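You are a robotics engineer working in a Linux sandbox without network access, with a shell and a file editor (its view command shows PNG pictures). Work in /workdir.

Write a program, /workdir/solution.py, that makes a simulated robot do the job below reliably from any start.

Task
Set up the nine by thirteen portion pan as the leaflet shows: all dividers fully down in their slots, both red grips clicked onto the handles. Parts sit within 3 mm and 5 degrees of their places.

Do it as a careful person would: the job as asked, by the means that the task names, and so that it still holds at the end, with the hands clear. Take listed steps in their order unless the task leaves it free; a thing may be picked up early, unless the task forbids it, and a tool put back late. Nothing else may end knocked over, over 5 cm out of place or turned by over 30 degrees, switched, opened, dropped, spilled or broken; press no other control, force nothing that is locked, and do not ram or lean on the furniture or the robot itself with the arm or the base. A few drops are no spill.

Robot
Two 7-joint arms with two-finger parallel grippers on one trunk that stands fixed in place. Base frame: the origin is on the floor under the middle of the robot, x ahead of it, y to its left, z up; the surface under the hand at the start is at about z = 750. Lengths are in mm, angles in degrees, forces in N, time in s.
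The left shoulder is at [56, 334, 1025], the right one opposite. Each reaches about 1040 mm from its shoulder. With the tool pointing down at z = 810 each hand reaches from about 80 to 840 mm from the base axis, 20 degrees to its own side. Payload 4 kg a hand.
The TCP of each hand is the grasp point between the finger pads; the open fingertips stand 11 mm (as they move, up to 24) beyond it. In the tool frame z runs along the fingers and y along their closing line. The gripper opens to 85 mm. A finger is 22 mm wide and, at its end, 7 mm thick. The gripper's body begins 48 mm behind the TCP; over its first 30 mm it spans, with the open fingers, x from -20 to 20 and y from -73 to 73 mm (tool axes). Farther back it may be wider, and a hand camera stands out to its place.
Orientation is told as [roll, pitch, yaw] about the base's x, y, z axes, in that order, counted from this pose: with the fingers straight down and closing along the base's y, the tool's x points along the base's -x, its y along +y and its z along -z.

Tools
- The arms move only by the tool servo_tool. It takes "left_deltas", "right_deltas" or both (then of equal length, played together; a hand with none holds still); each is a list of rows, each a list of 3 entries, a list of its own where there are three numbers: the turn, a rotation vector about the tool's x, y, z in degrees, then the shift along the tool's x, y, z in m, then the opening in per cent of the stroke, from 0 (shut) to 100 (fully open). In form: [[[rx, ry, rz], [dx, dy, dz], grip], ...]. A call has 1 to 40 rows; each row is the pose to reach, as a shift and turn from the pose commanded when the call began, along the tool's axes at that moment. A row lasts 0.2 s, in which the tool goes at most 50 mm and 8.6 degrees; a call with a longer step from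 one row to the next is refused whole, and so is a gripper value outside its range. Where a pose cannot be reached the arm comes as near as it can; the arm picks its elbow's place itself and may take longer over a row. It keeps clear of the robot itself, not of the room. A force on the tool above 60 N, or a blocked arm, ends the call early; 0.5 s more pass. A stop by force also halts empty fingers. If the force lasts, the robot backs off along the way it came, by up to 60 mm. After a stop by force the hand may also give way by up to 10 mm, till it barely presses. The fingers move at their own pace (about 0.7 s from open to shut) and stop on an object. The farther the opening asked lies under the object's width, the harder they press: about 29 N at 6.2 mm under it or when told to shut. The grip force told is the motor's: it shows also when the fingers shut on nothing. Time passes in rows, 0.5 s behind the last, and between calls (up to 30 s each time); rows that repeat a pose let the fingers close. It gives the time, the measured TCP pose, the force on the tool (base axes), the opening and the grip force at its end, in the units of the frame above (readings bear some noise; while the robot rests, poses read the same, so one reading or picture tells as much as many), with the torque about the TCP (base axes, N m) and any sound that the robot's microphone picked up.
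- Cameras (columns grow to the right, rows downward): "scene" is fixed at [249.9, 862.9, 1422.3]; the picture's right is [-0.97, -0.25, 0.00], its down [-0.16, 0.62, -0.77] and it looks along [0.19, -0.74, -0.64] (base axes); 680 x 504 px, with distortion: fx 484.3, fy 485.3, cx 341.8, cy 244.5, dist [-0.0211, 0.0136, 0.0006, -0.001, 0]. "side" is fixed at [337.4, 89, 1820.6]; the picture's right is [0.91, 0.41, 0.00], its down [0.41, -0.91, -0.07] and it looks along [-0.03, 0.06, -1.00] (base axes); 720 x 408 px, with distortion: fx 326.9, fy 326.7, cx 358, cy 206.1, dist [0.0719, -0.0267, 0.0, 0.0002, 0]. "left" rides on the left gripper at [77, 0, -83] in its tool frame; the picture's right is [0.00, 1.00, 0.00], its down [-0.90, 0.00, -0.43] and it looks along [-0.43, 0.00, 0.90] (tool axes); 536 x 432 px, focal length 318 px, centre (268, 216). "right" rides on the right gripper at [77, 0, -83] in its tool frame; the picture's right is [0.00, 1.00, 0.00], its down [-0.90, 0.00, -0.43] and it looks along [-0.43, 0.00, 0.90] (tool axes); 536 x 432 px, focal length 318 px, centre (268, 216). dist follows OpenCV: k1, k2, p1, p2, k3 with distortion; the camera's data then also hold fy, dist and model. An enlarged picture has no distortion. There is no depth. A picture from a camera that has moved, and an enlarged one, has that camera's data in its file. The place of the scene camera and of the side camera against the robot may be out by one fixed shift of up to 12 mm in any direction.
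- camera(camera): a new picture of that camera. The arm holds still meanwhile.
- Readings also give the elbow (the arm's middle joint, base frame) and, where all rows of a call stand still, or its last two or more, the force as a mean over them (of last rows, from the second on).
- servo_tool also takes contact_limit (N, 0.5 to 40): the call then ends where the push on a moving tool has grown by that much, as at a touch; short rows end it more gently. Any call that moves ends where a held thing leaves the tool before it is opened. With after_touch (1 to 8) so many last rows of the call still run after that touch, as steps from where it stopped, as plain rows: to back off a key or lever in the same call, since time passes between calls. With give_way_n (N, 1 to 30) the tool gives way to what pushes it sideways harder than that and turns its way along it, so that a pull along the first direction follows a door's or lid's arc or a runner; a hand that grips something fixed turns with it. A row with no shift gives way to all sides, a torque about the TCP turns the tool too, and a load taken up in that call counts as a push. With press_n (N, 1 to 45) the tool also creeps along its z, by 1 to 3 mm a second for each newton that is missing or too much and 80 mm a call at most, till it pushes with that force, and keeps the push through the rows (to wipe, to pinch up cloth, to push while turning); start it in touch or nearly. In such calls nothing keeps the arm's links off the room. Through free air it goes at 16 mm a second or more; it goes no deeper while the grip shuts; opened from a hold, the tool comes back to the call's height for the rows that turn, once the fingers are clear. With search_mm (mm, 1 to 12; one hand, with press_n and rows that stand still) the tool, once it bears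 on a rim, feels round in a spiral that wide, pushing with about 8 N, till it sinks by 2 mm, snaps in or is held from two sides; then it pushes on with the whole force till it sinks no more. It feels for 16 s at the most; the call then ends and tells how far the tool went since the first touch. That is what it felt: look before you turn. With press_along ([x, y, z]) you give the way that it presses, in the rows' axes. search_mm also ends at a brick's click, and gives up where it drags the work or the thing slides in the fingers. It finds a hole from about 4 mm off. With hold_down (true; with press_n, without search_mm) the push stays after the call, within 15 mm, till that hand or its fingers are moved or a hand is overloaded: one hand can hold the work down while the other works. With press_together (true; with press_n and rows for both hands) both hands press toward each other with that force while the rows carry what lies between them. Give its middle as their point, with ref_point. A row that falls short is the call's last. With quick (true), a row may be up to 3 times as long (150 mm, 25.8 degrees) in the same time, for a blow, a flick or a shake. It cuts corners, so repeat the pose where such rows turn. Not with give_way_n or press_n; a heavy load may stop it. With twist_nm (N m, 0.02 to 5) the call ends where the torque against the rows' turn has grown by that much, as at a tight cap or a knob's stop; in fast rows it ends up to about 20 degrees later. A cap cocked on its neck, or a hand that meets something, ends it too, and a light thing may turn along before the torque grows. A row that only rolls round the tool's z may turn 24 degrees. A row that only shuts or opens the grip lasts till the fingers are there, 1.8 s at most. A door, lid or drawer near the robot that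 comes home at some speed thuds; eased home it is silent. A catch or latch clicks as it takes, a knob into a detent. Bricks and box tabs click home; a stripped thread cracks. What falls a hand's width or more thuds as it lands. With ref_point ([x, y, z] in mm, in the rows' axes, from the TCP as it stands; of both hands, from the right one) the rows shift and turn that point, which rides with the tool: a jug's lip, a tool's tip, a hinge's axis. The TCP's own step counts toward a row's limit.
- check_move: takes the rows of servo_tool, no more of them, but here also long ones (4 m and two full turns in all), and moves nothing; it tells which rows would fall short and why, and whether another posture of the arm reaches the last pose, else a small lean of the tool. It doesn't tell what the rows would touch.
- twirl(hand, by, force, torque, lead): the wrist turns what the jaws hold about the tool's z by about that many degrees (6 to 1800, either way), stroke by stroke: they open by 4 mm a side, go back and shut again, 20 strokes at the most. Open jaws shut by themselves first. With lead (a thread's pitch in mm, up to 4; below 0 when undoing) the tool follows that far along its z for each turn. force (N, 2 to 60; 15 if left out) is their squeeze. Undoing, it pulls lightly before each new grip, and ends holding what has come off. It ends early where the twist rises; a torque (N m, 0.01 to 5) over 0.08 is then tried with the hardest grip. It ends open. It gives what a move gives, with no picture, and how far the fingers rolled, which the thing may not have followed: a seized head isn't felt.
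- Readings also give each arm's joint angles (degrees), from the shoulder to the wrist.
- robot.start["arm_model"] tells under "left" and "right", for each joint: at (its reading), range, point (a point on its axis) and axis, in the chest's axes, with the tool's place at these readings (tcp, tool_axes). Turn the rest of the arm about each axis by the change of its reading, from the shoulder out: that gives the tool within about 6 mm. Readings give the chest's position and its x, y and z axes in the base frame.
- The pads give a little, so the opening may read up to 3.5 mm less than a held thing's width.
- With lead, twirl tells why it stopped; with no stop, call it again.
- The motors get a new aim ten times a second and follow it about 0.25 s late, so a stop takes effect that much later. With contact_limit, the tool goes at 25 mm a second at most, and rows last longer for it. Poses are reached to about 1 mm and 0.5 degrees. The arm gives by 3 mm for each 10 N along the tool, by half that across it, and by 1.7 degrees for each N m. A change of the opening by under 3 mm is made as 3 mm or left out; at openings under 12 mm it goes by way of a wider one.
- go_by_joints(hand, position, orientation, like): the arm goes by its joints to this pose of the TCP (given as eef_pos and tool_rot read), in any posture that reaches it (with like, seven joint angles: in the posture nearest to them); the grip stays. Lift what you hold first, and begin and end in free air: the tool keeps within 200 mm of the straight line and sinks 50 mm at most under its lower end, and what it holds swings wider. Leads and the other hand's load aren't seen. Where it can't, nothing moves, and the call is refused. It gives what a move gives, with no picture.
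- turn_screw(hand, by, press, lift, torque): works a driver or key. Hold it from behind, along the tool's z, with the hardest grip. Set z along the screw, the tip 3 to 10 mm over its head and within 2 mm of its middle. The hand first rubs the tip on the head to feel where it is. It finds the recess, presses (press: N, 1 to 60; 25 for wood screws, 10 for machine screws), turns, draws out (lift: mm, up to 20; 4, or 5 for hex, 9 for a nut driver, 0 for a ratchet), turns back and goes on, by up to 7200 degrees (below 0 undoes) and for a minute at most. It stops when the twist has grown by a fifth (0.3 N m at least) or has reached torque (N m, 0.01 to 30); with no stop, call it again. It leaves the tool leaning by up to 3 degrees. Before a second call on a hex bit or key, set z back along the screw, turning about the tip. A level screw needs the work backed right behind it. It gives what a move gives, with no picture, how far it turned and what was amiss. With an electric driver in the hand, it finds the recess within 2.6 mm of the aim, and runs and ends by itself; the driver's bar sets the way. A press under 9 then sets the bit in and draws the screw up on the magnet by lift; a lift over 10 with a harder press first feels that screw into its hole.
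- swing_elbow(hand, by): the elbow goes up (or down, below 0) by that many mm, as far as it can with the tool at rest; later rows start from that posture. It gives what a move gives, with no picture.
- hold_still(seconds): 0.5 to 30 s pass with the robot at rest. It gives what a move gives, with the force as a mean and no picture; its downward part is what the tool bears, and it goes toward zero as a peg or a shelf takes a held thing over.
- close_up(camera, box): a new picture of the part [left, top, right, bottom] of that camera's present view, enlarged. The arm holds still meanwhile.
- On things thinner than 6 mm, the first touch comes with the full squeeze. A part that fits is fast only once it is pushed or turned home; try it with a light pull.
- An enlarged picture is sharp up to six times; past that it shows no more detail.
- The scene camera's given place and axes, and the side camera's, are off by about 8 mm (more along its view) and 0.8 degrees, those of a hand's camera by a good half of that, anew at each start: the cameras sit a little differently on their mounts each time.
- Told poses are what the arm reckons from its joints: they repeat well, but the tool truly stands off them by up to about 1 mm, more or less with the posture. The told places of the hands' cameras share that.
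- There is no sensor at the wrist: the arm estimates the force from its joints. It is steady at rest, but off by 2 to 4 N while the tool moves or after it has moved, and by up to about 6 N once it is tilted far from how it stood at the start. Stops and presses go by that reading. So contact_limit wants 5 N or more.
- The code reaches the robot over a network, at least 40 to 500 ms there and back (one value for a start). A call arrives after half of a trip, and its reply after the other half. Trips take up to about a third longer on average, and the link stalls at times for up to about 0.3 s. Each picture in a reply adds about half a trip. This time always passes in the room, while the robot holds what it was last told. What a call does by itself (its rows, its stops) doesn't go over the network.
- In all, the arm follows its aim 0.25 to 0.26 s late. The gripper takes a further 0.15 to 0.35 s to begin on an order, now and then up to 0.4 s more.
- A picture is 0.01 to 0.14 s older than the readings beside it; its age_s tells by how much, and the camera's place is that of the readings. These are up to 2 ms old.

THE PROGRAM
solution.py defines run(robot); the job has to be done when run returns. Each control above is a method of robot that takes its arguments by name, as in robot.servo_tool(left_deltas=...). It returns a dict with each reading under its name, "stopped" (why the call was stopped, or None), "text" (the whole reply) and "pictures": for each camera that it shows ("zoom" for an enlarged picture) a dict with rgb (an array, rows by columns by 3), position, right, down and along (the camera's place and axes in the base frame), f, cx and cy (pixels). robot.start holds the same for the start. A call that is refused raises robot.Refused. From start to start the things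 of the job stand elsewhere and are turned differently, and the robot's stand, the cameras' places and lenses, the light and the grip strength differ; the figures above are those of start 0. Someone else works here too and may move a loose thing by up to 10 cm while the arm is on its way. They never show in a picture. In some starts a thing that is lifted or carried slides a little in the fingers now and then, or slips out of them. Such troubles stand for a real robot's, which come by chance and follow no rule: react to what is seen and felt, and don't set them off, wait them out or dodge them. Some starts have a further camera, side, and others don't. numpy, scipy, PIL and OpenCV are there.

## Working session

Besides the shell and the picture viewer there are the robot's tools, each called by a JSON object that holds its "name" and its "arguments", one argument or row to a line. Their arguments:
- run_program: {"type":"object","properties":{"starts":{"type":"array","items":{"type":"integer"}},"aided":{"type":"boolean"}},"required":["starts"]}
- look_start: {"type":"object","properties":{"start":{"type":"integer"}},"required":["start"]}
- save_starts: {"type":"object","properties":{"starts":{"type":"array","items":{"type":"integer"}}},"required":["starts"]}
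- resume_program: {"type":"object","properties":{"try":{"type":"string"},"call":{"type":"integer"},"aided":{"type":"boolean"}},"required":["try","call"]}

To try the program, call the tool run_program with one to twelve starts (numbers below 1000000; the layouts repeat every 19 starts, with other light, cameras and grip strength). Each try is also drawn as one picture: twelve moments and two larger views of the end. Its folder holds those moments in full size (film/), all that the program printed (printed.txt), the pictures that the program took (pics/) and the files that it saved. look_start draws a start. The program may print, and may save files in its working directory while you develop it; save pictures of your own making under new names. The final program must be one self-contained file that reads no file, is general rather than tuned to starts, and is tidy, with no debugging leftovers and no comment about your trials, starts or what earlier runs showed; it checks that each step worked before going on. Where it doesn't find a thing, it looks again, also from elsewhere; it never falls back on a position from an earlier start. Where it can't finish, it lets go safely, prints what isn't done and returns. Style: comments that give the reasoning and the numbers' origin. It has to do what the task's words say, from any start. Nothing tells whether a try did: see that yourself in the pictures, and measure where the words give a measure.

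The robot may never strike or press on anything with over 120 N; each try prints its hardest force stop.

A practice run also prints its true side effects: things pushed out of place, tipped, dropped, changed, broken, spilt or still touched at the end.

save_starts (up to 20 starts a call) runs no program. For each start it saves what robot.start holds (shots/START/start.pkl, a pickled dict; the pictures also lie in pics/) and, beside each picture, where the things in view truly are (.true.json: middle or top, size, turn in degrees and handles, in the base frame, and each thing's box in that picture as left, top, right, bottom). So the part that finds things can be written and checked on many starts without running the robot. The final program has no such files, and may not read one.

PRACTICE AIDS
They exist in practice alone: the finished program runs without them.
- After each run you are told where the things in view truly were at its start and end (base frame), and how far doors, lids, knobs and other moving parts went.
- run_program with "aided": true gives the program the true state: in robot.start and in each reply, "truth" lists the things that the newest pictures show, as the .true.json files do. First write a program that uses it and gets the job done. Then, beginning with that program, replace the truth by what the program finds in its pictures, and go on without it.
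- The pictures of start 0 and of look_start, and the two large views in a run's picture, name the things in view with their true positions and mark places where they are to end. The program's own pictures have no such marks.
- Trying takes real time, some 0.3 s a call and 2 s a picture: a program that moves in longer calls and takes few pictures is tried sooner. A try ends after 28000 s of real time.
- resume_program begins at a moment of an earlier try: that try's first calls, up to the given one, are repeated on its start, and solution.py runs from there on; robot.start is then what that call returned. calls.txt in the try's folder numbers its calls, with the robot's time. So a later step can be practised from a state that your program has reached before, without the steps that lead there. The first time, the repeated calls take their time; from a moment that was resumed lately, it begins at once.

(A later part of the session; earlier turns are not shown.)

{"name": "run_program", "arguments": {
  "starts": [210,211,212,213,214,215,216,217,218,222,225,227]
}}

```text
start 210: the program ran to its end; ended at 874 s after 403 calls; force stops 0; side effects: none; picture: runs/021_start210/film.png
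truly, at the start (base frame, mm): portion pan middle [604.0, 19.0, 789.0], turned -90.0 degrees; long divider middle [554.0, 352.0, 793.0], turned 0.0 degrees; long divider middle [554.0, 312.0, 793.0], turned 0.0 degrees; long divider middle [554.0, 272.0, 793.0], turned 0.0 degrees; short divider middle [496.0, -231.0, 793.0], turned 0.0 degrees; short divider middle [496.0, -261.0, 793.0], turned 0.0 degrees; short divider middle [496.0, -291.0, 793.0], turned 0.0 degrees; short divider middle [496.0, -321.0, 793.0], turned 0.0 degrees; short divider middle [496.0, -351.0, 793.0], turned 0.0 degrees; short divider middle [496.0, -381.0, 793.0], turned 0.0 degrees; silicone grip middle [386.0, 35.0, 771.0], turned 167.0 degrees; silicone grip middle [419.0, -88.0, 771.0], turned 0.0 degrees; short divider holder middle [496.0, -306.0, 773.0], turned -90.0 degrees; beech pastry board middle [554.0, -3.0, 756.0], turned -90.0 degrees; long divider holder middle [554.0, 312.0, 773.0], turned -90.0 degrees
truly, at the end (base frame, mm): portion pan middle [605.0, 19.0, 789.0], turned -90.0 degrees; long divider middle [548.0, 19.0, 789.0], turned -90.0 degrees; long divider middle [605.0, 19.0, 789.0], turned -90.0 degrees; long divider middle [663.0, 19.0, 789.0], turned -90.0 degrees; short divider middle [605.0, 137.0, 789.0], turned 0.0 degrees; short divider middle [606.0, 90.0, 789.0], turned 0.0 degrees; short divider middle [605.0, 42.0, 789.0], turned 0.0 degrees; short divider middle [605.0, -5.0, 789.0], turned 0.0 degrees; short divider middle [605.0, -52.0, 789.0], turned 0.0 degrees; short divider middle [606.0, -99.0, 789.0], turned 0.0 degrees; silicone grip middle [605.0, 219.0, 812.0], turned 90.0 degrees; silicone grip middle [605.0, -181.0, 812.0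], turned -90.0 degrees; plastic measure middle [610.0, -684.0, 753.0], turned 178.0 degrees; short divider holder middle [496.0, -306.0, 773.0], turned -90.0 degrees; long divider holder middle [555.0, 312.0, 773.0], turned -90.0 degrees
All nine dividers are down in their slots and both grips have clicked on.

start 211: the program ran to its end; ended at 971 s after 451 calls; force stops 0; side effects: none; picture: runs/021_start211/film.png
truly, at the start (base frame, mm): portion pan middle [492.0, 10.0, 789.0], turned -90.0 degrees; long divider middle [443.0, 343.0, 793.0], turned 0.0 degrees; long divider middle [443.0, 303.0, 793.0], turned 0.0 degrees; long divider middle [443.0, 263.0, 793.0], turned 0.0 degrees; short divider middle [384.0, -240.0, 793.0], turned 0.0 degrees; short divider middle [383.0, -270.0, 793.0], turned 0.0 degrees; short divider middle [383.0, -300.0, 793.0], turned 0.0 degrees; short divider middle [383.0, -330.0, 793.0], turned 0.0 degrees; short divider middle [383.0, -360.0, 793.0], turned 0.0 degrees; short divider middle [383.0, -390.0, 793.0], turned 0.0 degrees; silicone grip middle [288.0, 75.0, 771.0], turned 24.0 degrees; silicone grip middle [295.0, -31.0, 771.0], turned -100.0 degrees; short divider holder middle [383.0, -315.0, 773.0], turned -90.0 degrees; long divider holder middle [443.0, 303.0, 773.0], turned -90.0 degrees; beech pastry board middle [442.0, -12.0, 756.0], turned -90.0 degrees; pan leaflet middle [747.0, -22.0, 883.0], turned -90.0 degrees
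truly, at the end (base frame, mm): portion pan middle [492.0, 11.0, 789.0], turned -90.0 degrees; long divider middle [436.0, 11.0, 789.0], turned -90.0 degrees; long divider middle [492.0, 11.0, 789.0], turned -90.0 degrees; long divider middle [550.0, 11.0, 789.0], turned -90.0 degrees; short divider middle [493.0, 129.0, 789.0], turned 0.0 degrees; short divider middle [493.0, 82.0, 789.0], turned 0.0 degrees; short divider middle [493.0, 34.0, 789.0], turned 0.0 degrees; short divider middle [493.0, -13.0, 789.0], turned 0.0 degrees; short divider middle [493.0, -60.0, 789.0], turned 0.0 degrees; short divider middle [492.0, -107.0, 789.0], turned 0.0 degrees; silicone grip middle [492.0, 211.0, 812.0], turned 90.0 degrees; silicone grip middle [492.0, -189.0, 812.0], turned -90.0 degrees; plastic measure middle [510.0, -734.0, 753.0], turned 178.0 degrees; short divider holder middle [383.0, -315.0, 773.0], turned -90.0 degrees; plastic measure middle [690.0, -710.0, 752.0], turned 10.0 degrees; long divider holder middle [443.0, 303.0, 773.0], turned -90.0 degrees
the grip is not home in its place; trying again
All nine dividers are down in their slots and both grips have clicked on.

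start 212: the program ran to its end; ended at 919 s after 414 calls; force stops 0; side effects: none; picture: runs/021_start212/film.png
truly, at the start (base frame, mm): portion pan middle [450.0, 94.0, 789.0], turned -90.0 degrees; long divider middle [400.0, 427.0, 793.0], turned 0.0 degrees; long divider middle [400.0, 387.0, 793.0], turned 0.0 degrees; long divider middle [400.0, 347.0, 793.0], turned 0.0 degrees; short divider middle [342.0, -156.0, 793.0], turned 0.0 degrees; short divider middle [342.0, -186.0, 793.0], turned 0.0 degrees; short divider middle [342.0, -216.0, 793.0], turned 0.0 degrees; short divider middle [342.0, -246.0, 793.0], turned 0.0 degrees; short divider middle [342.0, -276.0, 793.0], turned 0.0 degrees; short divider middle [343.0, -306.0, 793.0], turned 0.0 degrees; silicone grip middle [240.0, 180.0, 771.0], turned 140.0 degrees; silicone grip middle [253.0, 5.0, 771.0], turned 137.0 degrees; short divider holder middle [342.0, -231.0, 773.0], turned -90.0 degrees; beech pastry board middle [400.0, 72.0, 756.0], turned -90.0 degrees; long divider holder middle [400.0, 387.0, 773.0], turned -90.0 degrees; pan leaflet middle [744.0, 179.0, 883.0], turned -85.0 degrees
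truly, at the end (base frame, mm): portion pan middle [451.0, 94.0, 789.0], turned -90.0 degrees; long divider middle [394.0, 94.0, 789.0], turned -90.0 degrees; long divider middle [451.0, 94.0, 789.0], turned -90.0 degrees; long divider middle [508.0, 94.0, 789.0], turned -90.0 degrees; short divider middle [450.0, 212.0, 789.0], turned 0.0 degrees; short divider middle [450.0, 166.0, 789.0], turned 0.0 degrees; short divider middle [451.0, 118.0, 789.0], turned 0.0 degrees; short divider middle [451.0, 71.0, 789.0], turned 0.0 degrees; short divider middle [451.0, 24.0, 789.0], turned 0.0 degrees; short divider middle [451.0, -24.0, 789.0], turned 0.0 degrees; silicone grip middle [450.0, 294.0, 812.0], turned 90.0 degrees; silicone grip middle [451.0, -106.0, 812.0], turned 90.0 degrees; plastic measure middle [460.0, -584.0, 753.0], turned 178.0 degrees; long divider holder middle [400.0, 387.0, 773.0], turned -90.0 degrees; plastic measure middle [640.0, -560.0, 752.0], turned 10.0 degrees; plastic measure middle [620.0, -692.0, 753.0], turned -5.0 degrees
All nine dividers are down in their slots and both grips have clicked on.

start 213: the program ran to its end; ended at 1524 s after 654 calls; force stops 0; side effects: none; picture: runs/021_start213/film.png
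truly, at the start (base frame, mm): portion pan middle [599.0, -41.0, 789.0], turned -90.0 degrees; long divider middle [550.0, 292.0, 793.0], turned 0.0 degrees; long divider middle [550.0, 252.0, 793.0], turned 0.0 degrees; long divider middle [549.0, 212.0, 793.0], turned 0.0 degrees; short divider middle [491.0, -291.0, 793.0], turned 0.0 degrees; short divider middle [491.0, -321.0, 793.0], turned 0.0 degrees; short divider middle [491.0, -351.0, 793.0], turned 0.0 degrees; short divider middle [491.0, -381.0, 793.0], turned 0.0 degrees; short divider middle [491.0, -411.0, 793.0], turned 0.0 degrees; short divider middle [491.0, -441.0, 793.0], turned 0.0 degrees; silicone grip middle [397.0, 99.0, 771.0], turned -16.0 degrees; silicone grip middle [448.0, -135.0, 771.0], turned 13.0 degrees; short divider holder middle [491.0, -366.0, 773.0], turned -90.0 degrees; beech pastry board middle [549.0, -63.0, 756.0], turned -90.0 degrees; long divider holder middle [550.0, 252.0, 773.0], turned -90.0 degrees
truly, at the end (base frame, mm): portion pan middle [599.0, -45.0, 789.0], turned -90.0 degrees; long divider middle [542.0, -45.0, 789.0], turned -90.0 degrees; long divider middle [599.0, -45.0, 789.0], turned -90.0 degrees; long divider middle [656.0, -44.0, 789.0], turned -90.0 degrees; short divider middle [598.0, 73.0, 789.0], turned 0.0 degrees; short divider middle [599.0, 26.0, 789.0], turned 0.0 degrees; short divider middle [599.0, -21.0, 789.0], turned 0.0 degrees; short divider middle [599.0, -69.0, 789.0], turned 0.0 degrees; short divider middle [600.0, -116.0, 789.0], turned 0.0 degrees; short divider middle [601.0, -163.0, 789.0], turned 0.0 degrees; silicone grip middle [598.0, 155.0, 812.0], turned -89.0 degrees; silicone grip middle [600.0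, -245.0, 812.0], turned 90.0 degrees; short divider holder middle [491.0, -366.0, 773.0], turned -90.0 degrees; plastic measure middle [610.0, -734.0, 753.0], turned 178.0 degrees
a short divider slipped out of the right hand; trying again
a short divider slipped out of the right hand; trying again
the short divider is not home in its place; trying again
All nine dividers are down in their slots and both grips have clicked on.

start 214: the program ran to its end; ended at 990 s after 412 calls; force stops 0; side effects: none; picture: runs/021_start214/film.png
truly, at the start (base frame, mm): portion pan middle [498.0, 203.0, 789.0], turned -89.0 degrees; long divider middle [444.0, 535.0, 793.0], turned 1.0 degrees; long divider middle [444.0, 495.0, 793.0], turned 1.0 degrees; long divider middle [445.0, 455.0, 793.0], turned 1.0 degrees; short divider middle [394.0, -49.0, 793.0], turned 1.0 degrees; short divider middle [394.0, -79.0, 793.0], turned 1.0 degrees; short divider middle [394.0, -109.0, 793.0], turned 1.0 degrees; short divider middle [395.0, -139.0, 793.0], turned 1.0 degrees; short divider middle [395.0, -169.0, 793.0], turned 1.0 degrees; short divider middle [396.0, -199.0, 793.0], turned 1.0 degrees; silicone grip middle [317.0, 246.0, 771.0], turned -44.0 degrees; silicone grip middle [302.0, 56.0, 771.0], turned -176.0 degrees; short divider holder middle [395.0, -124.0, 773.0], turned -89.0 degrees; long divider holder middle [444.0, 495.0, 773.0], turned -89.0 degrees; beech pastry board middle [449.0, 180.0, 756.0], turned -89.0 degrees; pan leaflet middle [773.0, 181.0, 883.0], turned -96.0 degrees
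truly, at the end (base frame, mm): portion pan middle [498.0, 203.0, 789.0], turned -89.0 degrees; long divider middle [441.0, 202.0, 789.0], turned -89.0 degrees; long divider middle [499.0, 203.0, 789.0], turned -89.0 degrees; long divider middle [556.0, 204.0, 789.0], turned -89.0 degrees; short divider middle [498.0, 321.0, 789.0], turned 0.0 degrees; short divider middle [498.0, 273.0, 789.0], turned 1.0 degrees; short divider middle [498.0, 227.0, 789.0], turned 1.0 degrees; short divider middle [499.0, 180.0, 789.0], turned 1.0 degrees; short divider middle [499.0, 132.0, 789.0], turned 1.0 degrees; short divider middle [500.0, 86.0, 789.0], turned 1.0 degrees; silicone grip middle [496.0, 403.0, 812.0], turned -90.0 degrees; silicone grip middle [501.0, 3.0, 812.0], turned -89.0 degrees; long divider holder middle [444.0, 494.0, 773.0], turned -89.0 degrees; plastic measure middle [510.0, -534.0, 753.0], turned 178.0 degrees
All nine dividers are down in their slots and both grips have clicked on.

start 215: the program ran to its end; ended at 938 s after 379 calls; force stops 0; side effects: none; picture: runs/021_start215/film.png
truly, at the start (base frame, mm): portion pan middle [595.0, 34.0, 789.0], turned -90.0 degrees; long divider middle [547.0, 368.0, 793.0], turned 0.0 degrees; long divider middle [547.0, 328.0, 793.0], turned 0.0 degrees; long divider middle [547.0, 288.0, 793.0], turned 0.0 degrees; short divider middle [486.0, -215.0, 793.0], turned 0.0 degrees; short divider middle [485.0, -245.0, 793.0], turned 0.0 degrees; short divider middle [485.0, -275.0, 793.0], turned 0.0 degrees; short divider middle [485.0, -305.0, 793.0], turned 0.0 degrees; short divider middle [485.0, -335.0, 793.0], turned 0.0 degrees; short divider middle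 [485.0, -365.0, 793.0], turned 0.0 degrees; silicone grip middle [386.0, 135.0, 771.0], turned 17.0 degrees; silicone grip middle [418.0, -19.0, 771.0], turned -59.0 degrees; short divider holder middle [485.0, -290.0, 773.0], turned -90.0 degrees; beech pastry board middle [545.0, 13.0, 756.0], turned -90.0 degrees; long divider holder middle [547.0, 328.0, 773.0], turned -90.0 degrees
truly, at the end (base frame, mm): portion pan middle [599.0, 22.0, 789.0], turned -91.0 degrees; long divider middle [547.0, 368.0, 793.0], turned 0.0 degrees; long divider middle [547.0, 328.0, 793.0], turned 0.0 degrees; long divider middle [599.0, 32.0, 839.0], turned -31.0 degrees; short divider middle [486.0, -215.0, 793.0], turned 0.0 degrees; short divider middle [486.0, -245.0, 793.0], turned 0.0 degrees; short divider middle [485.0, -275.0, 793.0], turned 0.0 degrees; short divider middle [485.0, -305.0, 793.0], turned 0.0 degrees; short divider middle [485.0, -335.0, 793.0], turned 0.0 degrees; short divider middle [485.0, -365.0, 793.0], turned 0.0 degrees; silicone grip middle [386.0, 135.0, 771.0], turned 17.0 degrees; silicone grip middle [418.0, -19.0, 771.0], turned -59.0 degrees; plastic measure middle [610.0, -684.0, 753.0], turned 178.0 degrees; long divider holder middle [547.0, 328.0, 773.0], turned -90.0 degrees; short divider holder middle [485.0, -290.0, 773.0], turned -90.0 degrees
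a long divider slipped out of the left hand; trying again
the long divider is not home in its place; trying again
the pan is not where it was; trying again
the pan is not where it was; trying again
the pan is not where it was; trying again
the pan is not where it was; trying again
the pan is not where it was; trying again
a long divider slipped out of the left hand; trying again
the pan is not where it was; trying again
the pan is not where it was; trying again
the pan is not where it was; trying again
Stopped, as the pan is not where it was. Not in place: 3 x long divider, 6 x short divider, 2 x grip.

start 216: the program ran to its end; ended at 1096 s after 515 calls; force stops 0; side effects: none; picture: runs/021_start216/film.png
truly, at the start (base frame, mm): portion pan middle [498.0, 48.0, 789.0], turned -89.0 degrees; long divider middle [443.0, 380.0, 793.0], turned 1.0 degrees; long divider middle [444.0, 340.0, 793.0], turned 1.0 degrees; long divider middle [444.0, 300.0, 793.0], turned 1.0 degrees; short divider middle [393.0, -204.0, 793.0], turned 1.0 degrees; short divider middle [393.0, -234.0, 793.0], turned 1.0 degrees; short divider middle [393.0, -264.0, 793.0], turned 1.0 degrees; short divider middle [394.0, -294.0, 793.0], turned 1.0 degrees; short divider middle [394.0, -324.0, 793.0], turned 1.0 degrees; short divider middle [395.0, -354.0, 793.0], turned 1.0 degrees; silicone grip middle [275.0, 124.0, 771.0], turned 1.0 degrees; silicone grip middle [294.0, -141.0, 771.0], turned -128.0 degrees; short divider holder middle [394.0, -279.0, 773.0], turned -89.0 degrees; beech pastry board middle [448.0, 25.0, 756.0], turned -89.0 degrees; long divider holder middle [444.0, 340.0, 773.0], turned -89.0 degrees; pan leaflet middle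 [787.0, 37.0, 883.0], turned -92.0 degrees
truly, at the end (base frame, mm): portion pan middle [498.0, 48.0, 789.0], turned -89.0 degrees; long divider middle [441.0, 47.0, 789.0], turned -89.0 degrees; long divider middle [498.0, 48.0, 789.0], turned -89.0 degrees; long divider middle [555.0, 48.0, 789.0], turned -89.0 degrees; short divider middle [497.0, 165.0, 789.0], turned 1.0 degrees; short divider middle [497.0, 118.0, 789.0], turned 1.0 degrees; short divider middle [498.0, 71.0, 789.0], turned 1.0 degrees; short divider middle [499.0, 24.0, 789.0], turned 1.0 degrees; short divider middle [500.0, -23.0, 789.0], turned 1.0 degrees; short divider middle [500.0, -70.0, 789.0], turned 1.0 degrees; silicone grip middle [495.0, 248.0, 812.0], turned 91.0 degrees; silicone grip middle [501.0, -152.0, 812.0], turned -89.0 degrees; plastic measure middle [510.0, -684.0, 753.0], turned 178.0 degrees; long divider holder middle [445.0, 344.0, 773.0], turned -89.0 degrees; plastic measure middle [690.0, -660.0, 752.0], turned 10.0 degrees; plastic measure middle [670.0, -792.0, 753.0], turned -5.0 degrees
a long divider slipped out of the left hand; trying again
All nine dividers are down in their slots and both grips have clicked on.

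start 217: the program ran to its end; ended at 963 s after 414 calls; force stops 0; side effects: none; picture: runs/021_start217/film.png
truly, at the start (base frame, mm): portion pan middle [446.0, 0.0, 789.0], turned -90.0 degrees; long divider middle [396.0, 333.0, 793.0], turned 0.0 degrees; long divider middle [396.0, 293.0, 793.0], turned 0.0 degrees; long divider middle [396.0, 253.0, 793.0], turned 0.0 degrees; short divider middle [338.0, -250.0, 793.0], turned 0.0 degrees; short divider middle [338.0, -280.0, 793.0], turned 0.0 degrees; short divider middle [338.0, -310.0, 793.0], turned 0.0 degrees; short divider middle [338.0, -340.0, 793.0], turned 0.0 degrees; short divider middle [338.0, -370.0, 793.0], turned 0.0 degrees; short divider middle [338.0, -400.0, 793.0], turned 0.0 degrees; silicone grip middle [222.0, 71.0, 771.0], turned -11.0 degrees; silicone grip middle [241.0, -101.0, 771.0], turned -159.0 degrees; pan leaflet middle [726.0, 9.0, 883.0], turned -82.0 degrees; short divider holder middle [338.0, -325.0, 773.0], turned -90.0 degrees; beech pastry board middle [396.0, -22.0, 756.0], turned -90.0 degrees; long divider holder middle [396.0, 293.0, 773.0], turned -90.0 degrees
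truly, at the end (base frame, mm): portion pan middle [446.0, 0.0, 789.0], turned -90.0 degrees; long divider middle [389.0, 0.0, 789.0], turned -90.0 degrees; long divider middle [446.0, 0.0, 789.0], turned -90.0 degrees; long divider middle [504.0, 0.0, 789.0], turned -90.0 degrees; short divider middle [446.0, 117.0, 789.0], turned 0.0 degrees; short divider middle [447.0, 70.0, 789.0], turned 0.0 degrees; short divider middle [447.0, 23.0, 789.0], turned 0.0 degrees; short divider middle [446.0, -24.0, 789.0], turned 0.0 degrees; short divider middle [447.0, -71.0, 789.0], turned 0.0 degrees; short divider middle [446.0, -118.0, 789.0], turned 0.0 degrees; silicone grip middle [446.0, 200.0, 812.0], turned -90.0 degrees; silicone grip middle [446.0, -200.0, 812.0], turned -90.0 degrees; plastic measure middle [460.0, -734.0, 753.0], turned 178.0 degrees; plastic measure middle [640.0, -710.0, 752.0], turned 10.0 degrees; short divider holder middle [338.0, -325.0, 773.0], turned -90.0 degrees; long divider holder middle [396.0, 294.0, 773.0], turned -90.0 degrees
All nine dividers are down in their slots and both grips have clicked on.

start 218: the program ran to its end; ended at 868 s after 409 calls; force stops 0; side effects: none; picture: runs/021_start218/film.png
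truly, at the start (base frame, mm): portion pan middle [595.0, 93.0, 789.0], turned -90.0 degrees; long divider middle [545.0, 426.0, 793.0], turned 0.0 degrees; long divider middle [545.0, 386.0, 793.0], turned 0.0 degrees; long divider middle [545.0, 346.0, 793.0], turned 0.0 degrees; short divider middle [487.0, -157.0, 793.0], turned 0.0 degrees; short divider middle [487.0, -187.0, 793.0], turned 0.0 degrees; short divider middle [487.0, -217.0, 793.0], turned 0.0 degrees; short divider middle [487.0, -247.0, 793.0], turned 0.0 degrees; short divider middle [487.0, -277.0, 793.0], turned 0.0 degrees; short divider middle [487.0, -307.0, 793.0], turned 0.0 degrees; silicone grip middle [399.0, 112.0, 771.0], turned 48.0 degrees; silicone grip middle [404.0, -81.0, 771.0], turned 88.0 degrees; short divider holder middle [487.0, -232.0, 773.0], turned -90.0 degrees; beech pastry board middle [545.0, 71.0, 756.0], turned -90.0 degrees; long divider holder middle [545.0, 386.0, 773.0], turned -90.0 degrees
truly, at the end (base frame, mm): portion pan middle [596.0, 93.0, 789.0], turned -90.0 degrees; long divider middle [539.0, 93.0, 789.0], turned -90.0 degrees; long divider middle [596.0, 93.0, 789.0], turned -90.0 degrees; long divider middle [653.0, 93.0, 789.0], turned -90.0 degrees; short divider middle [596.0, 211.0, 789.0], turned 0.0 degrees; short divider middle [596.0, 164.0, 789.0], turned 0.0 degrees; short divider middle [596.0, 117.0, 789.0], turned 0.0 degrees; short divider middle [596.0, 70.0, 789.0], turned 0.0 degrees; short divider middle [596.0, 22.0, 789.0], turned 0.0 degrees; short divider middle [596.0, -25.0, 789.0], turned 0.0 degrees; silicone grip middle [596.0, 293.0, 812.0], turned 90.0 degrees; silicone grip middle [596.0, -107.0, 812.0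], turned 90.0 degrees; plastic measure middle [610.0, -634.0, 753.0], turned 178.0 degrees; long divider holder middle [545.0, 386.0, 773.0], turned -90.0 degrees
All nine dividers are down in their slots and both grips have clicked on.

start 222: the program ran to its end; ended at 848 s after 397 calls; force stops 0; side effects: none; picture: runs/021_start222/film.png
truly, at the start (base frame, mm): portion pan middle [645.0, 143.0, 789.0], turned -90.0 degrees; long divider middle [595.0, 476.0, 793.0], turned 0.0 degrees; long divider middle [595.0, 436.0, 793.0], turned 0.0 degrees; long divider middle [595.0, 396.0, 793.0], turned 0.0 degrees; short divider middle [537.0, -107.0, 793.0], turned 0.0 degrees; short divider middle [537.0, -137.0, 793.0], turned 0.0 degrees; short divider middle [537.0, -167.0, 793.0], turned 0.0 degrees; short divider middle [537.0, -197.0, 793.0], turned 0.0 degrees; short divider middle [537.0, -227.0, 793.0], turned 0.0 degrees; short divider middle [537.0, -257.0, 793.0], turned 0.0 degrees; silicone grip middle [472.0, 221.0, 771.0], turned 141.0 degrees; silicone grip middle [435.0, 101.0, 771.0], turned 1.0 degrees; short divider holder middle [537.0, -182.0, 773.0], turned -90.0 degrees; beech pastry board middle [595.0, 121.0, 756.0], turned -90.0 degrees; long divider holder middle [595.0, 436.0, 773.0], turned -90.0 degrees
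truly, at the end (base frame, mm): portion pan middle [645.0, 142.0, 789.0], turned -90.0 degrees; long divider middle [588.0, 142.0, 789.0], turned -90.0 degrees; long divider middle [645.0, 142.0, 789.0], turned -91.0 degrees; long divider middle [702.0, 141.0, 789.0], turned -91.0 degrees; short divider middle [645.0, 260.0, 820.0], turned 0.0 degrees; short divider middle [646.0, 213.0, 789.0], turned 0.0 degrees; short divider middle [646.0, 165.0, 789.0], turned 0.0 degrees; short divider middle [645.0, 119.0, 789.0], turned 0.0 degrees; short divider middle [644.0, 71.0, 789.0], turned 0.0 degrees; short divider middle [644.0, 24.0, 789.0], turned 0.0 degrees; silicone grip middle [646.0, 342.0, 812.0], turned 89.0 degrees; silicone grip middle [643.0, -58.0, 812.0], turned 90.0 degrees; long divider holder middle [595.0, 437.0, 773.0], turned -90.0 degrees; plastic measure middle [660.0, -584.0, 753.0], turned 178.0 degrees
All nine dividers are down in their slots and both grips have clicked on.

start 225: the program ran to its end; ended at 978 s after 493 calls; force stops 0; side effects: none; picture: runs/021_start225/film.png
truly, at the start (base frame, mm): portion pan middle [645.0, -20.0, 789.0], turned -89.0 degrees; long divider middle [592.0, 313.0, 793.0], turned 1.0 degrees; long divider middle [592.0, 273.0, 793.0], turned 1.0 degrees; long divider middle [593.0, 233.0, 793.0], turned 1.0 degrees; short divider middle [540.0, -271.0, 793.0], turned 1.0 degrees; short divider middle [540.0, -301.0, 793.0], turned 1.0 degrees; short divider middle [541.0, -331.0, 793.0], turned 1.0 degrees; short divider middle [541.0, -361.0, 793.0], turned 1.0 degrees; short divider middle [541.0, -391.0, 793.0], turned 1.0 degrees; short divider middle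 [542.0, -421.0, 793.0], turned 1.0 degrees; silicone grip middle [455.0, 75.0, 771.0], turned -123.0 degrees; silicone grip middle [437.0, -85.0, 771.0], turned 152.0 degrees; short divider holder middle [541.0, -346.0, 773.0], turned -89.0 degrees; beech pastry board middle [596.0, -42.0, 756.0], turned -89.0 degrees; long divider holder middle [592.0, 273.0, 773.0], turned -89.0 degrees
truly, at the end (base frame, mm): portion pan middle [646.0, -20.0, 789.0], turned -90.0 degrees; long divider middle [589.0, -20.0, 789.0], turned -90.0 degrees; long divider middle [646.0, -20.0, 789.0], turned -90.0 degrees; long divider middle [704.0, -19.0, 789.0], turned -89.0 degrees; short divider middle [646.0, 98.0, 789.0], turned 0.0 degrees; short divider middle [646.0, 51.0, 789.0], turned 1.0 degrees; short divider middle [646.0, 3.0, 789.0], turned 0.0 degrees; short divider middle [647.0, -44.0, 789.0], turned 0.0 degrees; short divider middle [648.0, -91.0, 789.0], turned 1.0 degrees; short divider middle [648.0, -138.0, 789.0], turned 1.0 degrees; silicone grip middle [645.0, 180.0, 812.0], turned -89.0 degrees; silicone grip middle [648.0, -220.0, 812.0], turned 91.0 degrees; short divider holder middle [541.0, -345.0, 773.0], turned -89.0 degrees; plastic measure middle [660.0, -684.0, 753.0], turned 178.0 degrees
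a short divider slipped out of the right hand; trying again
a short divider slipped out of the right hand; trying again
the fingers missed the grip; trying again
All nine dividers are down in their slots and both grips have clicked on.

start 227: the program ran to its end; ended at 1024 s after 409 calls; force stops 0; side effects: none; picture: runs/021_start227/film.png
truly, at the start (base frame, mm): portion pan middle [507.0, 190.0, 789.0], turned -90.0 degrees; long divider middle [457.0, 523.0, 793.0], turned 0.0 degrees; long divider middle [457.0, 483.0, 793.0], turned 0.0 degrees; long divider middle [457.0, 443.0, 793.0], turned 0.0 degrees; short divider middle [399.0, -60.0, 793.0], turned 0.0 degrees; short divider middle [399.0, -90.0, 793.0], turned 0.0 degrees; short divider middle [399.0, -120.0, 793.0], turned 0.0 degrees; short divider middle [399.0, -150.0, 793.0], turned 0.0 degrees; short divider middle [399.0, -180.0, 793.0], turned 0.0 degrees; short divider middle [399.0, -210.0, 793.0], turned 0.0 degrees; silicone grip middle [306.0, 273.0, 771.0], turned 127.0 degrees; silicone grip middle [314.0, 134.0, 771.0], turned -29.0 degrees; short divider holder middle [399.0, -135.0, 773.0], turned -90.0 degrees; long divider holder middle [457.0, 483.0, 773.0], turned -90.0 degrees; beech pastry board middle [457.0, 168.0, 756.0], turned -90.0 degrees; pan leaflet middle [770.0, 132.0, 883.0], turned -92.0 degrees
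truly, at the end (base frame, mm): portion pan middle [508.0, 190.0, 789.0], turned -90.0 degrees; long divider middle [451.0, 190.0, 789.0], turned -90.0 degrees; long divider middle [508.0, 190.0, 789.0], turned -90.0 degrees; long divider middle [565.0, 190.0, 789.0], turned -90.0 degrees; short divider middle [508.0, 308.0, 789.0], turned 0.0 degrees; short divider middle [508.0, 261.0, 789.0], turned 0.0 degrees; short divider middle [508.0, 213.0, 789.0], turned 0.0 degrees; short divider middle [508.0, 166.0, 789.0], turned 0.0 degrees; short divider middle [508.0, 119.0, 789.0], turned 0.0 degrees; short divider middle [508.0, 71.0, 789.0], turned 0.0 degrees; silicone grip middle [508.0, 390.0, 812.0], turned 90.0 degrees; silicone grip middle [508.0, -10.0, 812.0], turned -90.0 degrees; long divider holder middle [457.0, 483.0, 773.0], turned -90.0 degrees; plastic measure middle [510.0, -534.0, 753.0], turned 178.0 degrees
All nine dividers are down in their slots and both grips have clicked on.
```

```bash
cd /workdir && grep -n -E "PICK|PRESS|seat|CAUGHT|heard|again|CHECK|clicks" runs/021_start222/log.txt | sed -E 's/ q \[[^]]*\]//' | cut -c1-170 | sed -n 10,70p
```

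```text
157:seat -0.08914674360778463
164:PRESS left -137.0 -0.3
169:PRESS left 137.0 -0.4
177:PICK short divider left [ 537.9 -106.3  793. ] {'roll': 0, 'along': 21, 'lean': 0, 'depth': 25, 'skew': 0}
203:seat 0.7125039621641918
209:PRESS left -86.5 -0.2
214:PRESS left 86.5 -0.8
223:PICK short divider left [ 537.7 -136.2  793. ] {'roll': 0, 'along': 21, 'lean': 0, 'depth': 25, 'skew': 0}
249:seat 0.6110300943478251
255:PRESS left -86.5 -0.4
260:PRESS left 86.5 -0.1
269:PICK short divider left [ 538.  -165.9  793. ] {'roll': 0, 'along': -21, 'lean': 0, 'depth': 25, 'skew': 0}
295:seat 0.46772438464381594
301:PRESS left -86.5 -0.4
306:PRESS left 86.5 -0.8
315:PICK short divider right [ 538.3 -196.2  793. ] {'roll': 0, 'along': -21, 'lean': 10, 'depth': 25, 'skew': 0}
340:seat 0.8736784009962548
346:PRESS right -86.5 -0.6
352:PRESS left 86.5 -0.6
361:PICK short divider right [ 539.1 -225.9  793. ] {'roll': 0, 'along': -21, 'lean': 5, 'depth': 25, 'skew': 0}
386:seat 0.3068901137884268
392:PRESS right -86.5 -0.5
397:PRESS right 86.5 -0.8
406:PICK short divider right [ 538.3 -256.   793. ] {'roll': 0, 'along': -21, 'lean': 0, 'depth': 25, 'skew': 0}
441:seat 0.5091784278905607
447:PRESS right -86.5 -0.4
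452:PRESS right 86.5 -0.4
468:PICK grip left [435.6 101.3 769.6] {'roll': 0, 'along': 0, 'lean': 10, 'depth': 16.5, 'skew': -2}
483:   #360 767s l se [638.1 -57.9 828.4] [   0   11 -180] F [1 0 1] w 20.0 {'contact_limit': 28} ['heard: snap', "stopped in row 33 (left hand): the force on the tool ch
484:clicks 1 -1.335256004884286
493:CHECK [ 0.8 -0.1 -1.7] [-1.7 -0.1  0.3] 0.88 
507:PICK grip left [472.5 221.4 769.9] {'roll': 0, 'along': 0, 'lean': 0, 'depth': 16.5, 'skew': 0}
522:   #389 832s l se [645.9 342.1 827. ] [  0   0 180] F [1 1 2] w 20.0 {'contact_limit': 28} ['heard: snap', "stopped in row 32 (left hand): the force on the tool chang
523:clicks 1 -1.70306068235152
532:CHECK [ 0.8  0.5 -1.9] [ 0.2 -0.1 -0.4] 0.85 
```

View /workdir/runs/021_start222/film.png

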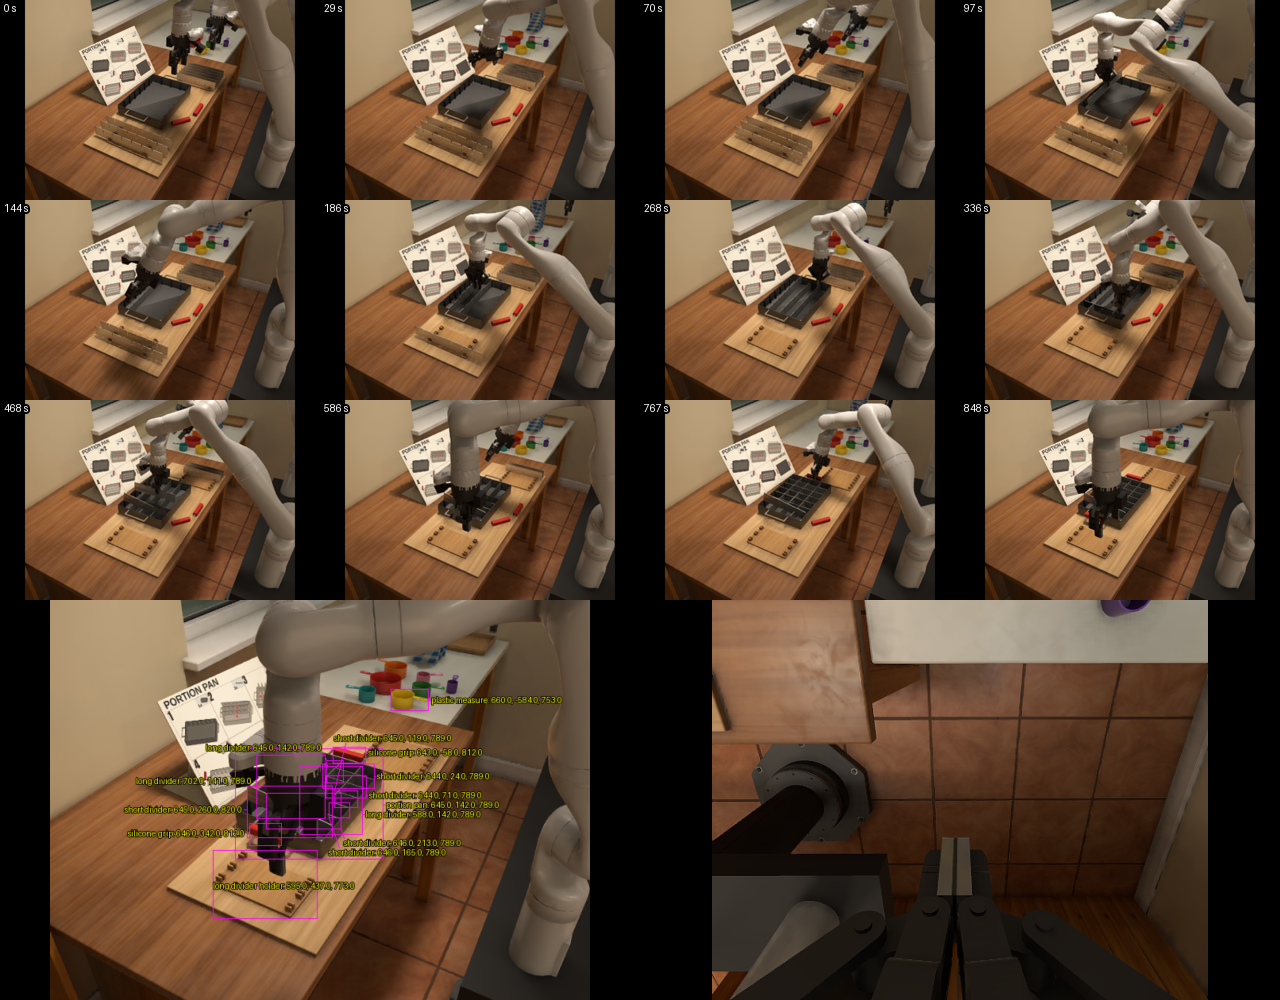

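```bash
cd /workdir && tail -n 22 runs/021_start222/log.txt | cut -c1-330; tail -5 runs/021_start222/calls.txt | cut -c1-200; ls runs/021_start222 runs/021_start222/film; ls runs/021_start222/pics | tail -8
```

```text
   #383 818s l se [472.2 220.9 868.4] [   1    0 -129] F [ 2  1 -1] w 19.2 q [ 31  29  23 106 -16  47 -50]  
   #384 821s l se [646.6 341.1 864.9] [  0   0 179] F [1 0 1] w 19.2 q [ 3 46  9 70 -7 64  7]  
   #385 close_up left [90, 123, 445, 409] 
in hand [-0.7 -0.5  1.3] [ 0.  -0.  -0.1] 0.97 
   #386 824s l se [645.4 340.4 843.4] [  0   0 179] F [1 2 0] w 20.0 q [ 3 48  9 72 -8 61  7]  
   #387 close_up left [86, 121, 446, 411] 
in hand [ 0.2  0.2 -0.2] [ 0.  -0.2  0. ] 0.97 
   #388 825s l se [646.2 341.  840.3] [  0   0 180] F [1 0 2] w 20.0 q [ 3 48  9 72 -8 60  7]  
   #389 832s l se [645.9 342.1 827. ] [  0   0 180] F [1 1 2] w 20.0 q [ 3 49  9 73 -8 58  7] {'contact_limit': 28} ['heard: snap', "stopped in row 32 (left hand): the force on the tool changed by as much as was asked; the commanded pose now lies on the row's line, as far along as the tool go"]
clicks 1 -1.70306068235152
   #390 close_up left [87, 122, 446, 412] 
in hand [ 0.7 -0.5 -1.2] [ 0.  -1.6  0. ] 0.9 
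   #391 834s l se [646.5 341.2 825.8] [  0   0 180] F [0 2 0] w 34.0 q [ 3 49  9 73 -8 58  7]  
   #392 835s l se [645.5 341.6 886.6] [  0   0 180] F [ 2  0 -2] w 34.0 q [ 3 45  9 69 -7 66  6]  
   #393 838s l se [663.5 283.6 977.9] [-19  -8 179] F [1 0 2] w 85.2 q [ 17  54  16  36   5 100  -4]  
   #394 close_up left [137, 60, 378, 255] 
   #395 843s l se [532.7 393.9 937.6] [-43  11  80] F [1 0 1] w 85.2 q [-74  36 -65 126  29   3  92]  
   #396 close_up left [187, 87, 367, 231] 
CHECK [ 0.8  0.5 -1.9] [ 0.2 -0.1 -0.4] 0.85 
All nine dividers are down in their slots and both grips have clicked on.
   #397 848s l se [ 420.   599.7 1059.2] [  0   0 180] F [1 0 0] w 85.2 q [-60  23 -35  80  13  81  26]  
cpu 52
393 837.7 s servo_tool
394 837.9 s close_up
395 842.6 s servo_tool
396 842.9 s close_up
397 847.5 s servo_tool
runs/021_start222:
calls.txt
film
film.png
log.txt
pics
printed.txt
replies.pkl
solution.py

runs/021_start222/film:
00_0s.png
01_29s.png
02_70s.png
03_97s.png
04_144s.png
05_186s.png
06_268s.png
07_336s.png
08_468s.png
09_586s.png
10_767s.png
11_848s.png
437_zoom.json
437_zoom.png
440_zoom.json
440_zoom.png
444_zoom.json
444_zoom.png
446_zoom.json
446_zoom.png
```

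```bash
cd /workdir && grep -n "camera\|close_up" runs/021_start222/log.txt | tail -22 | cut -c1-60 | tr '\n' ';'; python rp.py 3 560 021_start222:369,371,385,390,394,396
```

```text
455:   #339 camera left  ;458:   #341 camera left  ;460:   #343 close_up left [167, 73, 357, 226] ;462:   #345 close_up left [162, 72, 372, 241] ;465:   #348 close_up left [158, 48, 397, 240] ;470:   #350 close_up left [117, 91, 416, 332] ;477:   #356 close_up left [81, 123, 454, 423] ;480:   #358 close_up left [77, 117, 458, 424] ;485:   #361 close_up left [78, 117, 459, 424] ;490:   #365 close_up left [135, 48, 389, 253] ;492:   #367 close_up left [160, 50, 399, 242] ;495:   #369 camera left  ;498:   #371 camera left  ;500:   #373 close_up left [152, 61, 382, 247] ;502:   #375 close_up left [135, 48, 380, 245] ;504:   #377 close_up left [179, 73, 371, 227] ;509:   #379 close_up left [123, 95, 410, 326] ;516:   #385 close_up left [90, 123, 445, 409] ;519:   #387 close_up left [86, 121, 446, 411] ;524:   #390 close_up left [87, 122, 446, 412] ;529:   #394 close_up left [137, 60, 378, 255] ;531:   #396 close_up left [187, 87, 367, 231] ;
```

View /workdir/v/a.png

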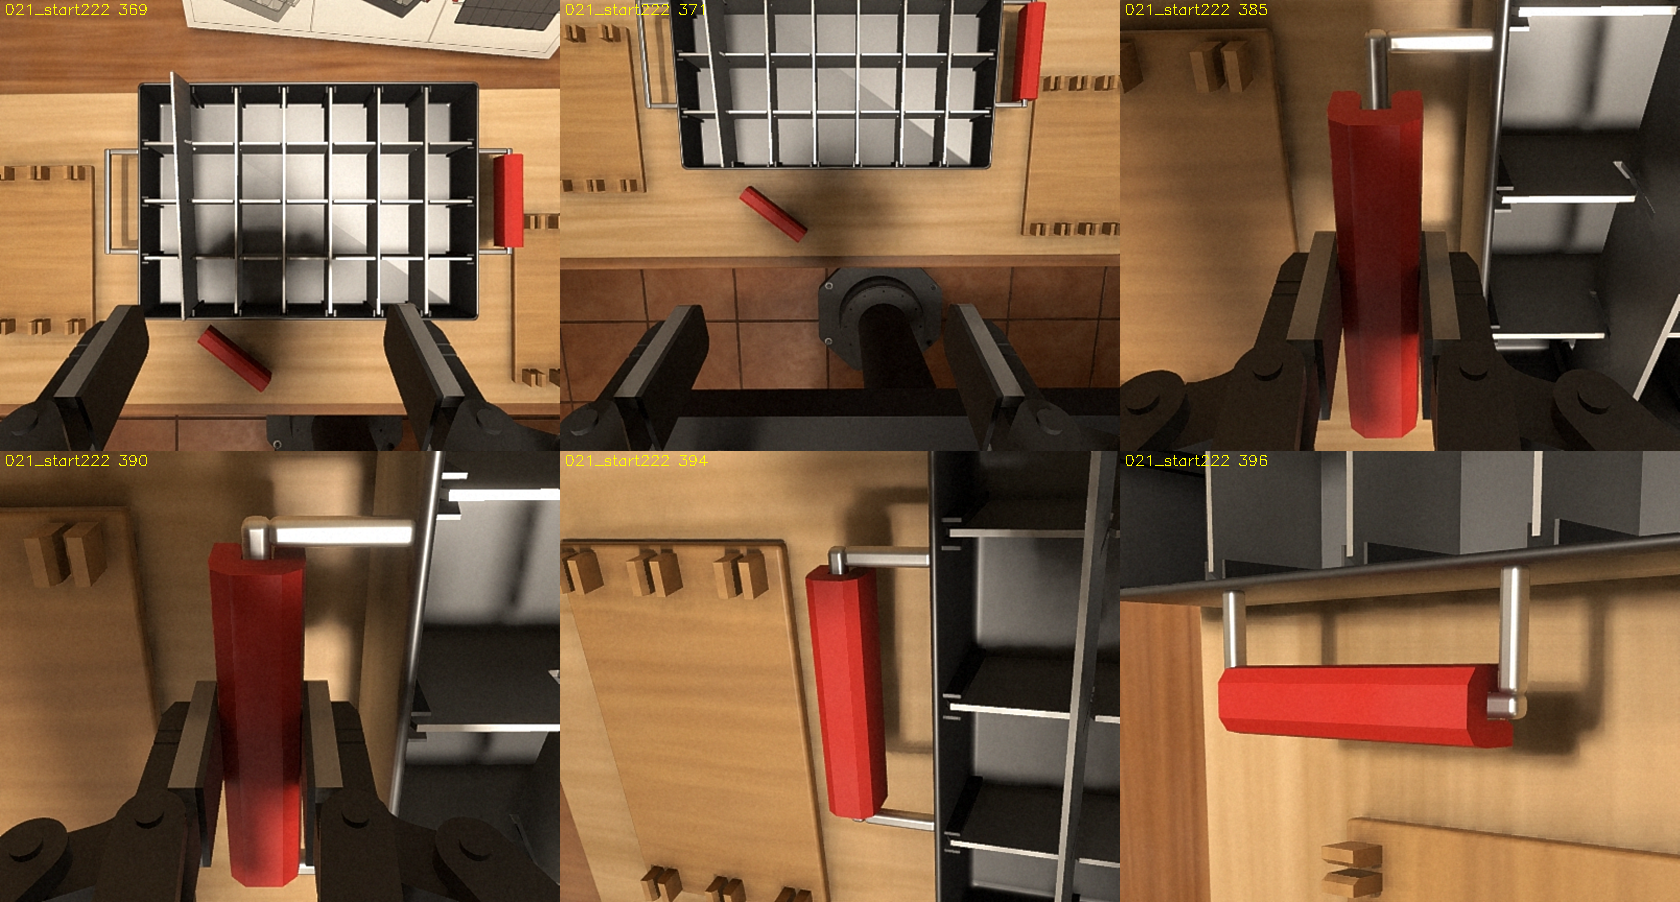

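View /workdir/runs/021_start222/film/11_848s.png

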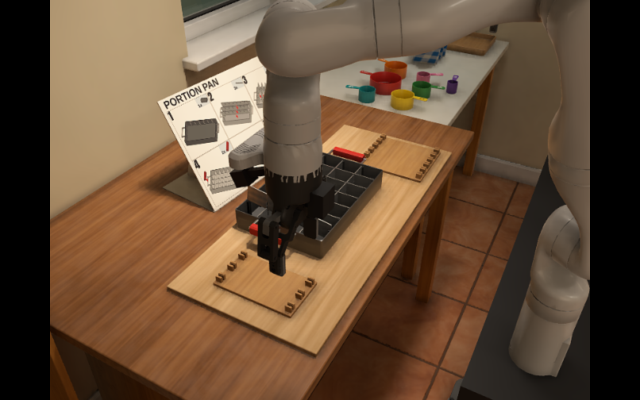

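```bash
cd /workdir && grep -B1 "^pan moved" runs/021_start222/log.txt | grep camera | awk '{print $1}' | tr '\n' ' '; sed -n 196,222p runs/021_start222/log.txt | sed -E 's/ q \[[^]]*\]//' | cut -c1-150; sed -n 453,496p runs/021_start222/log.txt | cut -c1-190 | grep -v "rolls\|close_up"
```

```text
#33 #66 #99 #132 #166 #200 #234 #268 #301 #339 #369 entry error [-0.   0.7  0.6] [-0.  -0.3 -0.2]
   #149 321s l se [666.7 260.  849.5] [  0   0 180] F [2 2 1] w 2.0 {'contact_limit': 7} 
   #150 close_up right [223, 231, 349, 333] 
   #151 close_up right [223, 94, 350, 196] 
watch [ 0.3 -0.7 -0. ] [-0.2  0.1  0.3] 0.57 rim [1.3 1.7]
   #152 325s l se [666.4 259.7 815. ] [  0   0 180] F [1 0 1] w 2.0 {'contact_limit': 10} 
   #153 327s l se [666.9 259.7 811.5] [  0   0 180] F [0 2 4] w 2.0 {'contact_limit': 8} 
seat 0.7125039621641918
   #154 329s l se [666.8 259.7 811.5] [  0   0 180] F [1 2 0] w 16.0  
   #155 330s l se [666.1 259.5 868.5] [  0   0 179] F [2 2 2] w 16.0  
   #156 333s l se [558.7 260.6 887.2] [  0   0 179] F [ 2 -1  2] w 0.0  
   #157 336s l se [558.4 260.9 841.3] [  0   0 180] F [0 2 1] w 0.0 {'contact_limit': 8} 
   #158 339s l se [559.2 260.9 835.8] [  0   0 180] F [0 1 3] w 0.0 {'contact_limit': 8} ["stopped in row 11 (left hand): the force on the tool change
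PRESS left -86.5 -0.2
   #159 340s l se [558.8 260.3 885.9] [  0   0 179] F [2 2 0] w 0.0  
   #160 343s l se [728.  258.7 886.8] [  0   8 180] F [2 2 2] w 0.0  
   #161 346s l se [727.7 259.3 842.2] [  0   8 180] F [ 2 -1  3] w 0.0 {'contact_limit': 8} 
   #162 349s l se [728.  259.1 836.5] [  0   8 180] F [1 0 2] w 0.0 {'contact_limit': 8} ["stopped in row 12 (left hand): the force on the tool change
PRESS left 86.5 -0.8
   #163 350s l se [727.5 259.2 886.5] [  0   8 180] F [ 0  0 -2] w 0.0  
   #164 357s r se [ 418.  -600.8 1060.4] [  0   0 180] F [0 1 1] w 85.2  
   #165 360s l se [ 580.5  172.7 1033.4] [   0   26 -180] F [1 0 2] w 85.2  
   #166 camera left  
pan moved [ 0.5 -0.1] -0.0
   #167 364s r se [ 493.2 -196.5 1038.3] [  0  26 180] F [0 1 1] w 85.2  
   #168 camera right  
RACK short divider 5 of 5
   #337 713s r se [720.7  23.9 887.5] [   0   24 -180] F [1 2 1] w 0.0 q [ 41  55  19  54  -4  52 -30]  
   #338 716s l se [ 582.   173.7 1034.5] [   0   25 -180] F [3 2 0] w 85.2 q [ 17  18  -6  93  16  46 -31]  
   #339 camera left  
pan moved [-1.2 -0.5] -0.41
   #340 718s l se [ 471.9  143.3 1082. ] [  0  16 180] F [2 0 0] w 85.2 q [ 22  10  -9  91  11  66 -34]  
   #341 camera left  
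   #342 722s l se [415.6 198.1 919.4] [  32  -12 -149] F [1 0 1] w 85.2 q [-11  18  -5 124 -48  45   8]  
   #344 726s l se [394.8 126.9 941.8] [  0  15 150] F [2 0 0] w 85.2 q [ 22  10 -11 120   4  35  -6]  
   #346 732s r se [ 419.9 -601.  1061.4] [   0    0 -180] F [0 1 0] w 0.0 q [-20  20  26  80  -8  82  45]  
   #347 735s l se [435.8  23.5 930.8] [-15 -24 121] F [4 1 0] w 85.2 q [ 45  45 -12  68  24  91   2]  
SEEN grip [-208.7  -42.2    7.6] x [-0.  1. -0.] z [0. 0. 1.] 0.79 
PICK grip left [435.6 101.3 769.6] {'roll': 0, 'along': 0, 'lean': 10, 'depth': 16.5, 'skew': -2}
   #349 744s l se [435.4 116.2 842.2] [ 0 10 91] F [2 0 1] w 34.4 q [  3  33 -28 110   9  35  55]  
last look [ 0.7 -0.1  0. ] 0.94
   #351 745s l se [435.3 112.9 824. ] [-1 10 91] F [0 0 2] w 34.4 q [  5  35 -26 112  11  31  54]  
   #352 748s l se [435.1 106.4 788.3] [-1 10 91] F [2 1 1] w 34.4 q [  8  39 -23 113  13  25  52] {'contact_limit': 7} 
   #353 749s l se [435.1 106.5 788.5] [-1 10 91] F [ 2 -1  2] w 19.2 q [  8  39 -23 113  13  25  52]  
   #354 751s l se [435.5 107.3 870.2] [-1 10 91] F [0 0 0] w 19.2 q [  4  30 -29 109   9  39  54]  
   #355 755s l se [639.2 -56.8 867.1] [  0  10 180] F [3 2 0] w 19.2 q [ 39  56   7  50  -1  66 -35]  
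in hand [-1.5 -0.3  1.7] [ 0.  -0.  -0.3] 0.88 
   #357 758s l se [637.2 -57.2 844.4] [   0   10 -180] F [1 0 0] w 20.0 q [ 39  57   7  52  -1  63 -35]  
in hand [-0.2  0.2 -0.4] [ 0.  -0.5  0. ] 0.84 
   #359 759s l se [637.4 -57.7 842.4] [   0   10 -180] F [ 0 -2  0] w 20.0 q [ 40  57   8  53   0  62 -36]  
   #360 767s l se [638.1 -57.9 828.4] [   0   11 -180] F [1 0 1] w 20.0 q [ 40  58   8  54   0  60 -36] {'contact_limit': 28} ['heard: snap', "stopped in row 33 (left hand): the force on the
clicks 1 -1.335256004884286
in hand [-0.  -0.2  0.1] [ 0.  -0.4  0. ] 0.9 
   #362 769s l se [636.3 -58.  827.7] [   0   11 -180] F [1 0 1] w 34.0 q [ 40  58   8  54   0  60 -36]  
   #363 770s l se [636.2 -57.5 888.4] [   0   11 -180] F [ 2  0 -1] w 34.0 q [ 40  54   8  50   0  67 -36]  
   #364 773s l se [663.9  25.3 967. ] [ 28   4 154] F [1 0 2] w 85.2 q [ 11  59 -14  33 -17  89   9]  
   #366 779s l se [563.1 -33.4 968. ] [-21 -21  32] F [1 0 0] w 85.2 q [ 30  31 -18  90  37  40  84]  
CHECK [ 0.8 -0.1 -1.7] [-1.7 -0.1  0.3] 0.88 
   #368 786s l se [ 581.9  173.  1034.7] [  0  25 180] F [1 1 0] w 85.2 q [ 33  18  14  94   6  46 -23]  
   #369 camera left  
pan moved [ 0.5 -0.2] 0.04
```

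```bash
cd /workdir && python rp.py 4 420 021_start222:166,200,234,268,301,339,341,369
```

```text
(no output)
```

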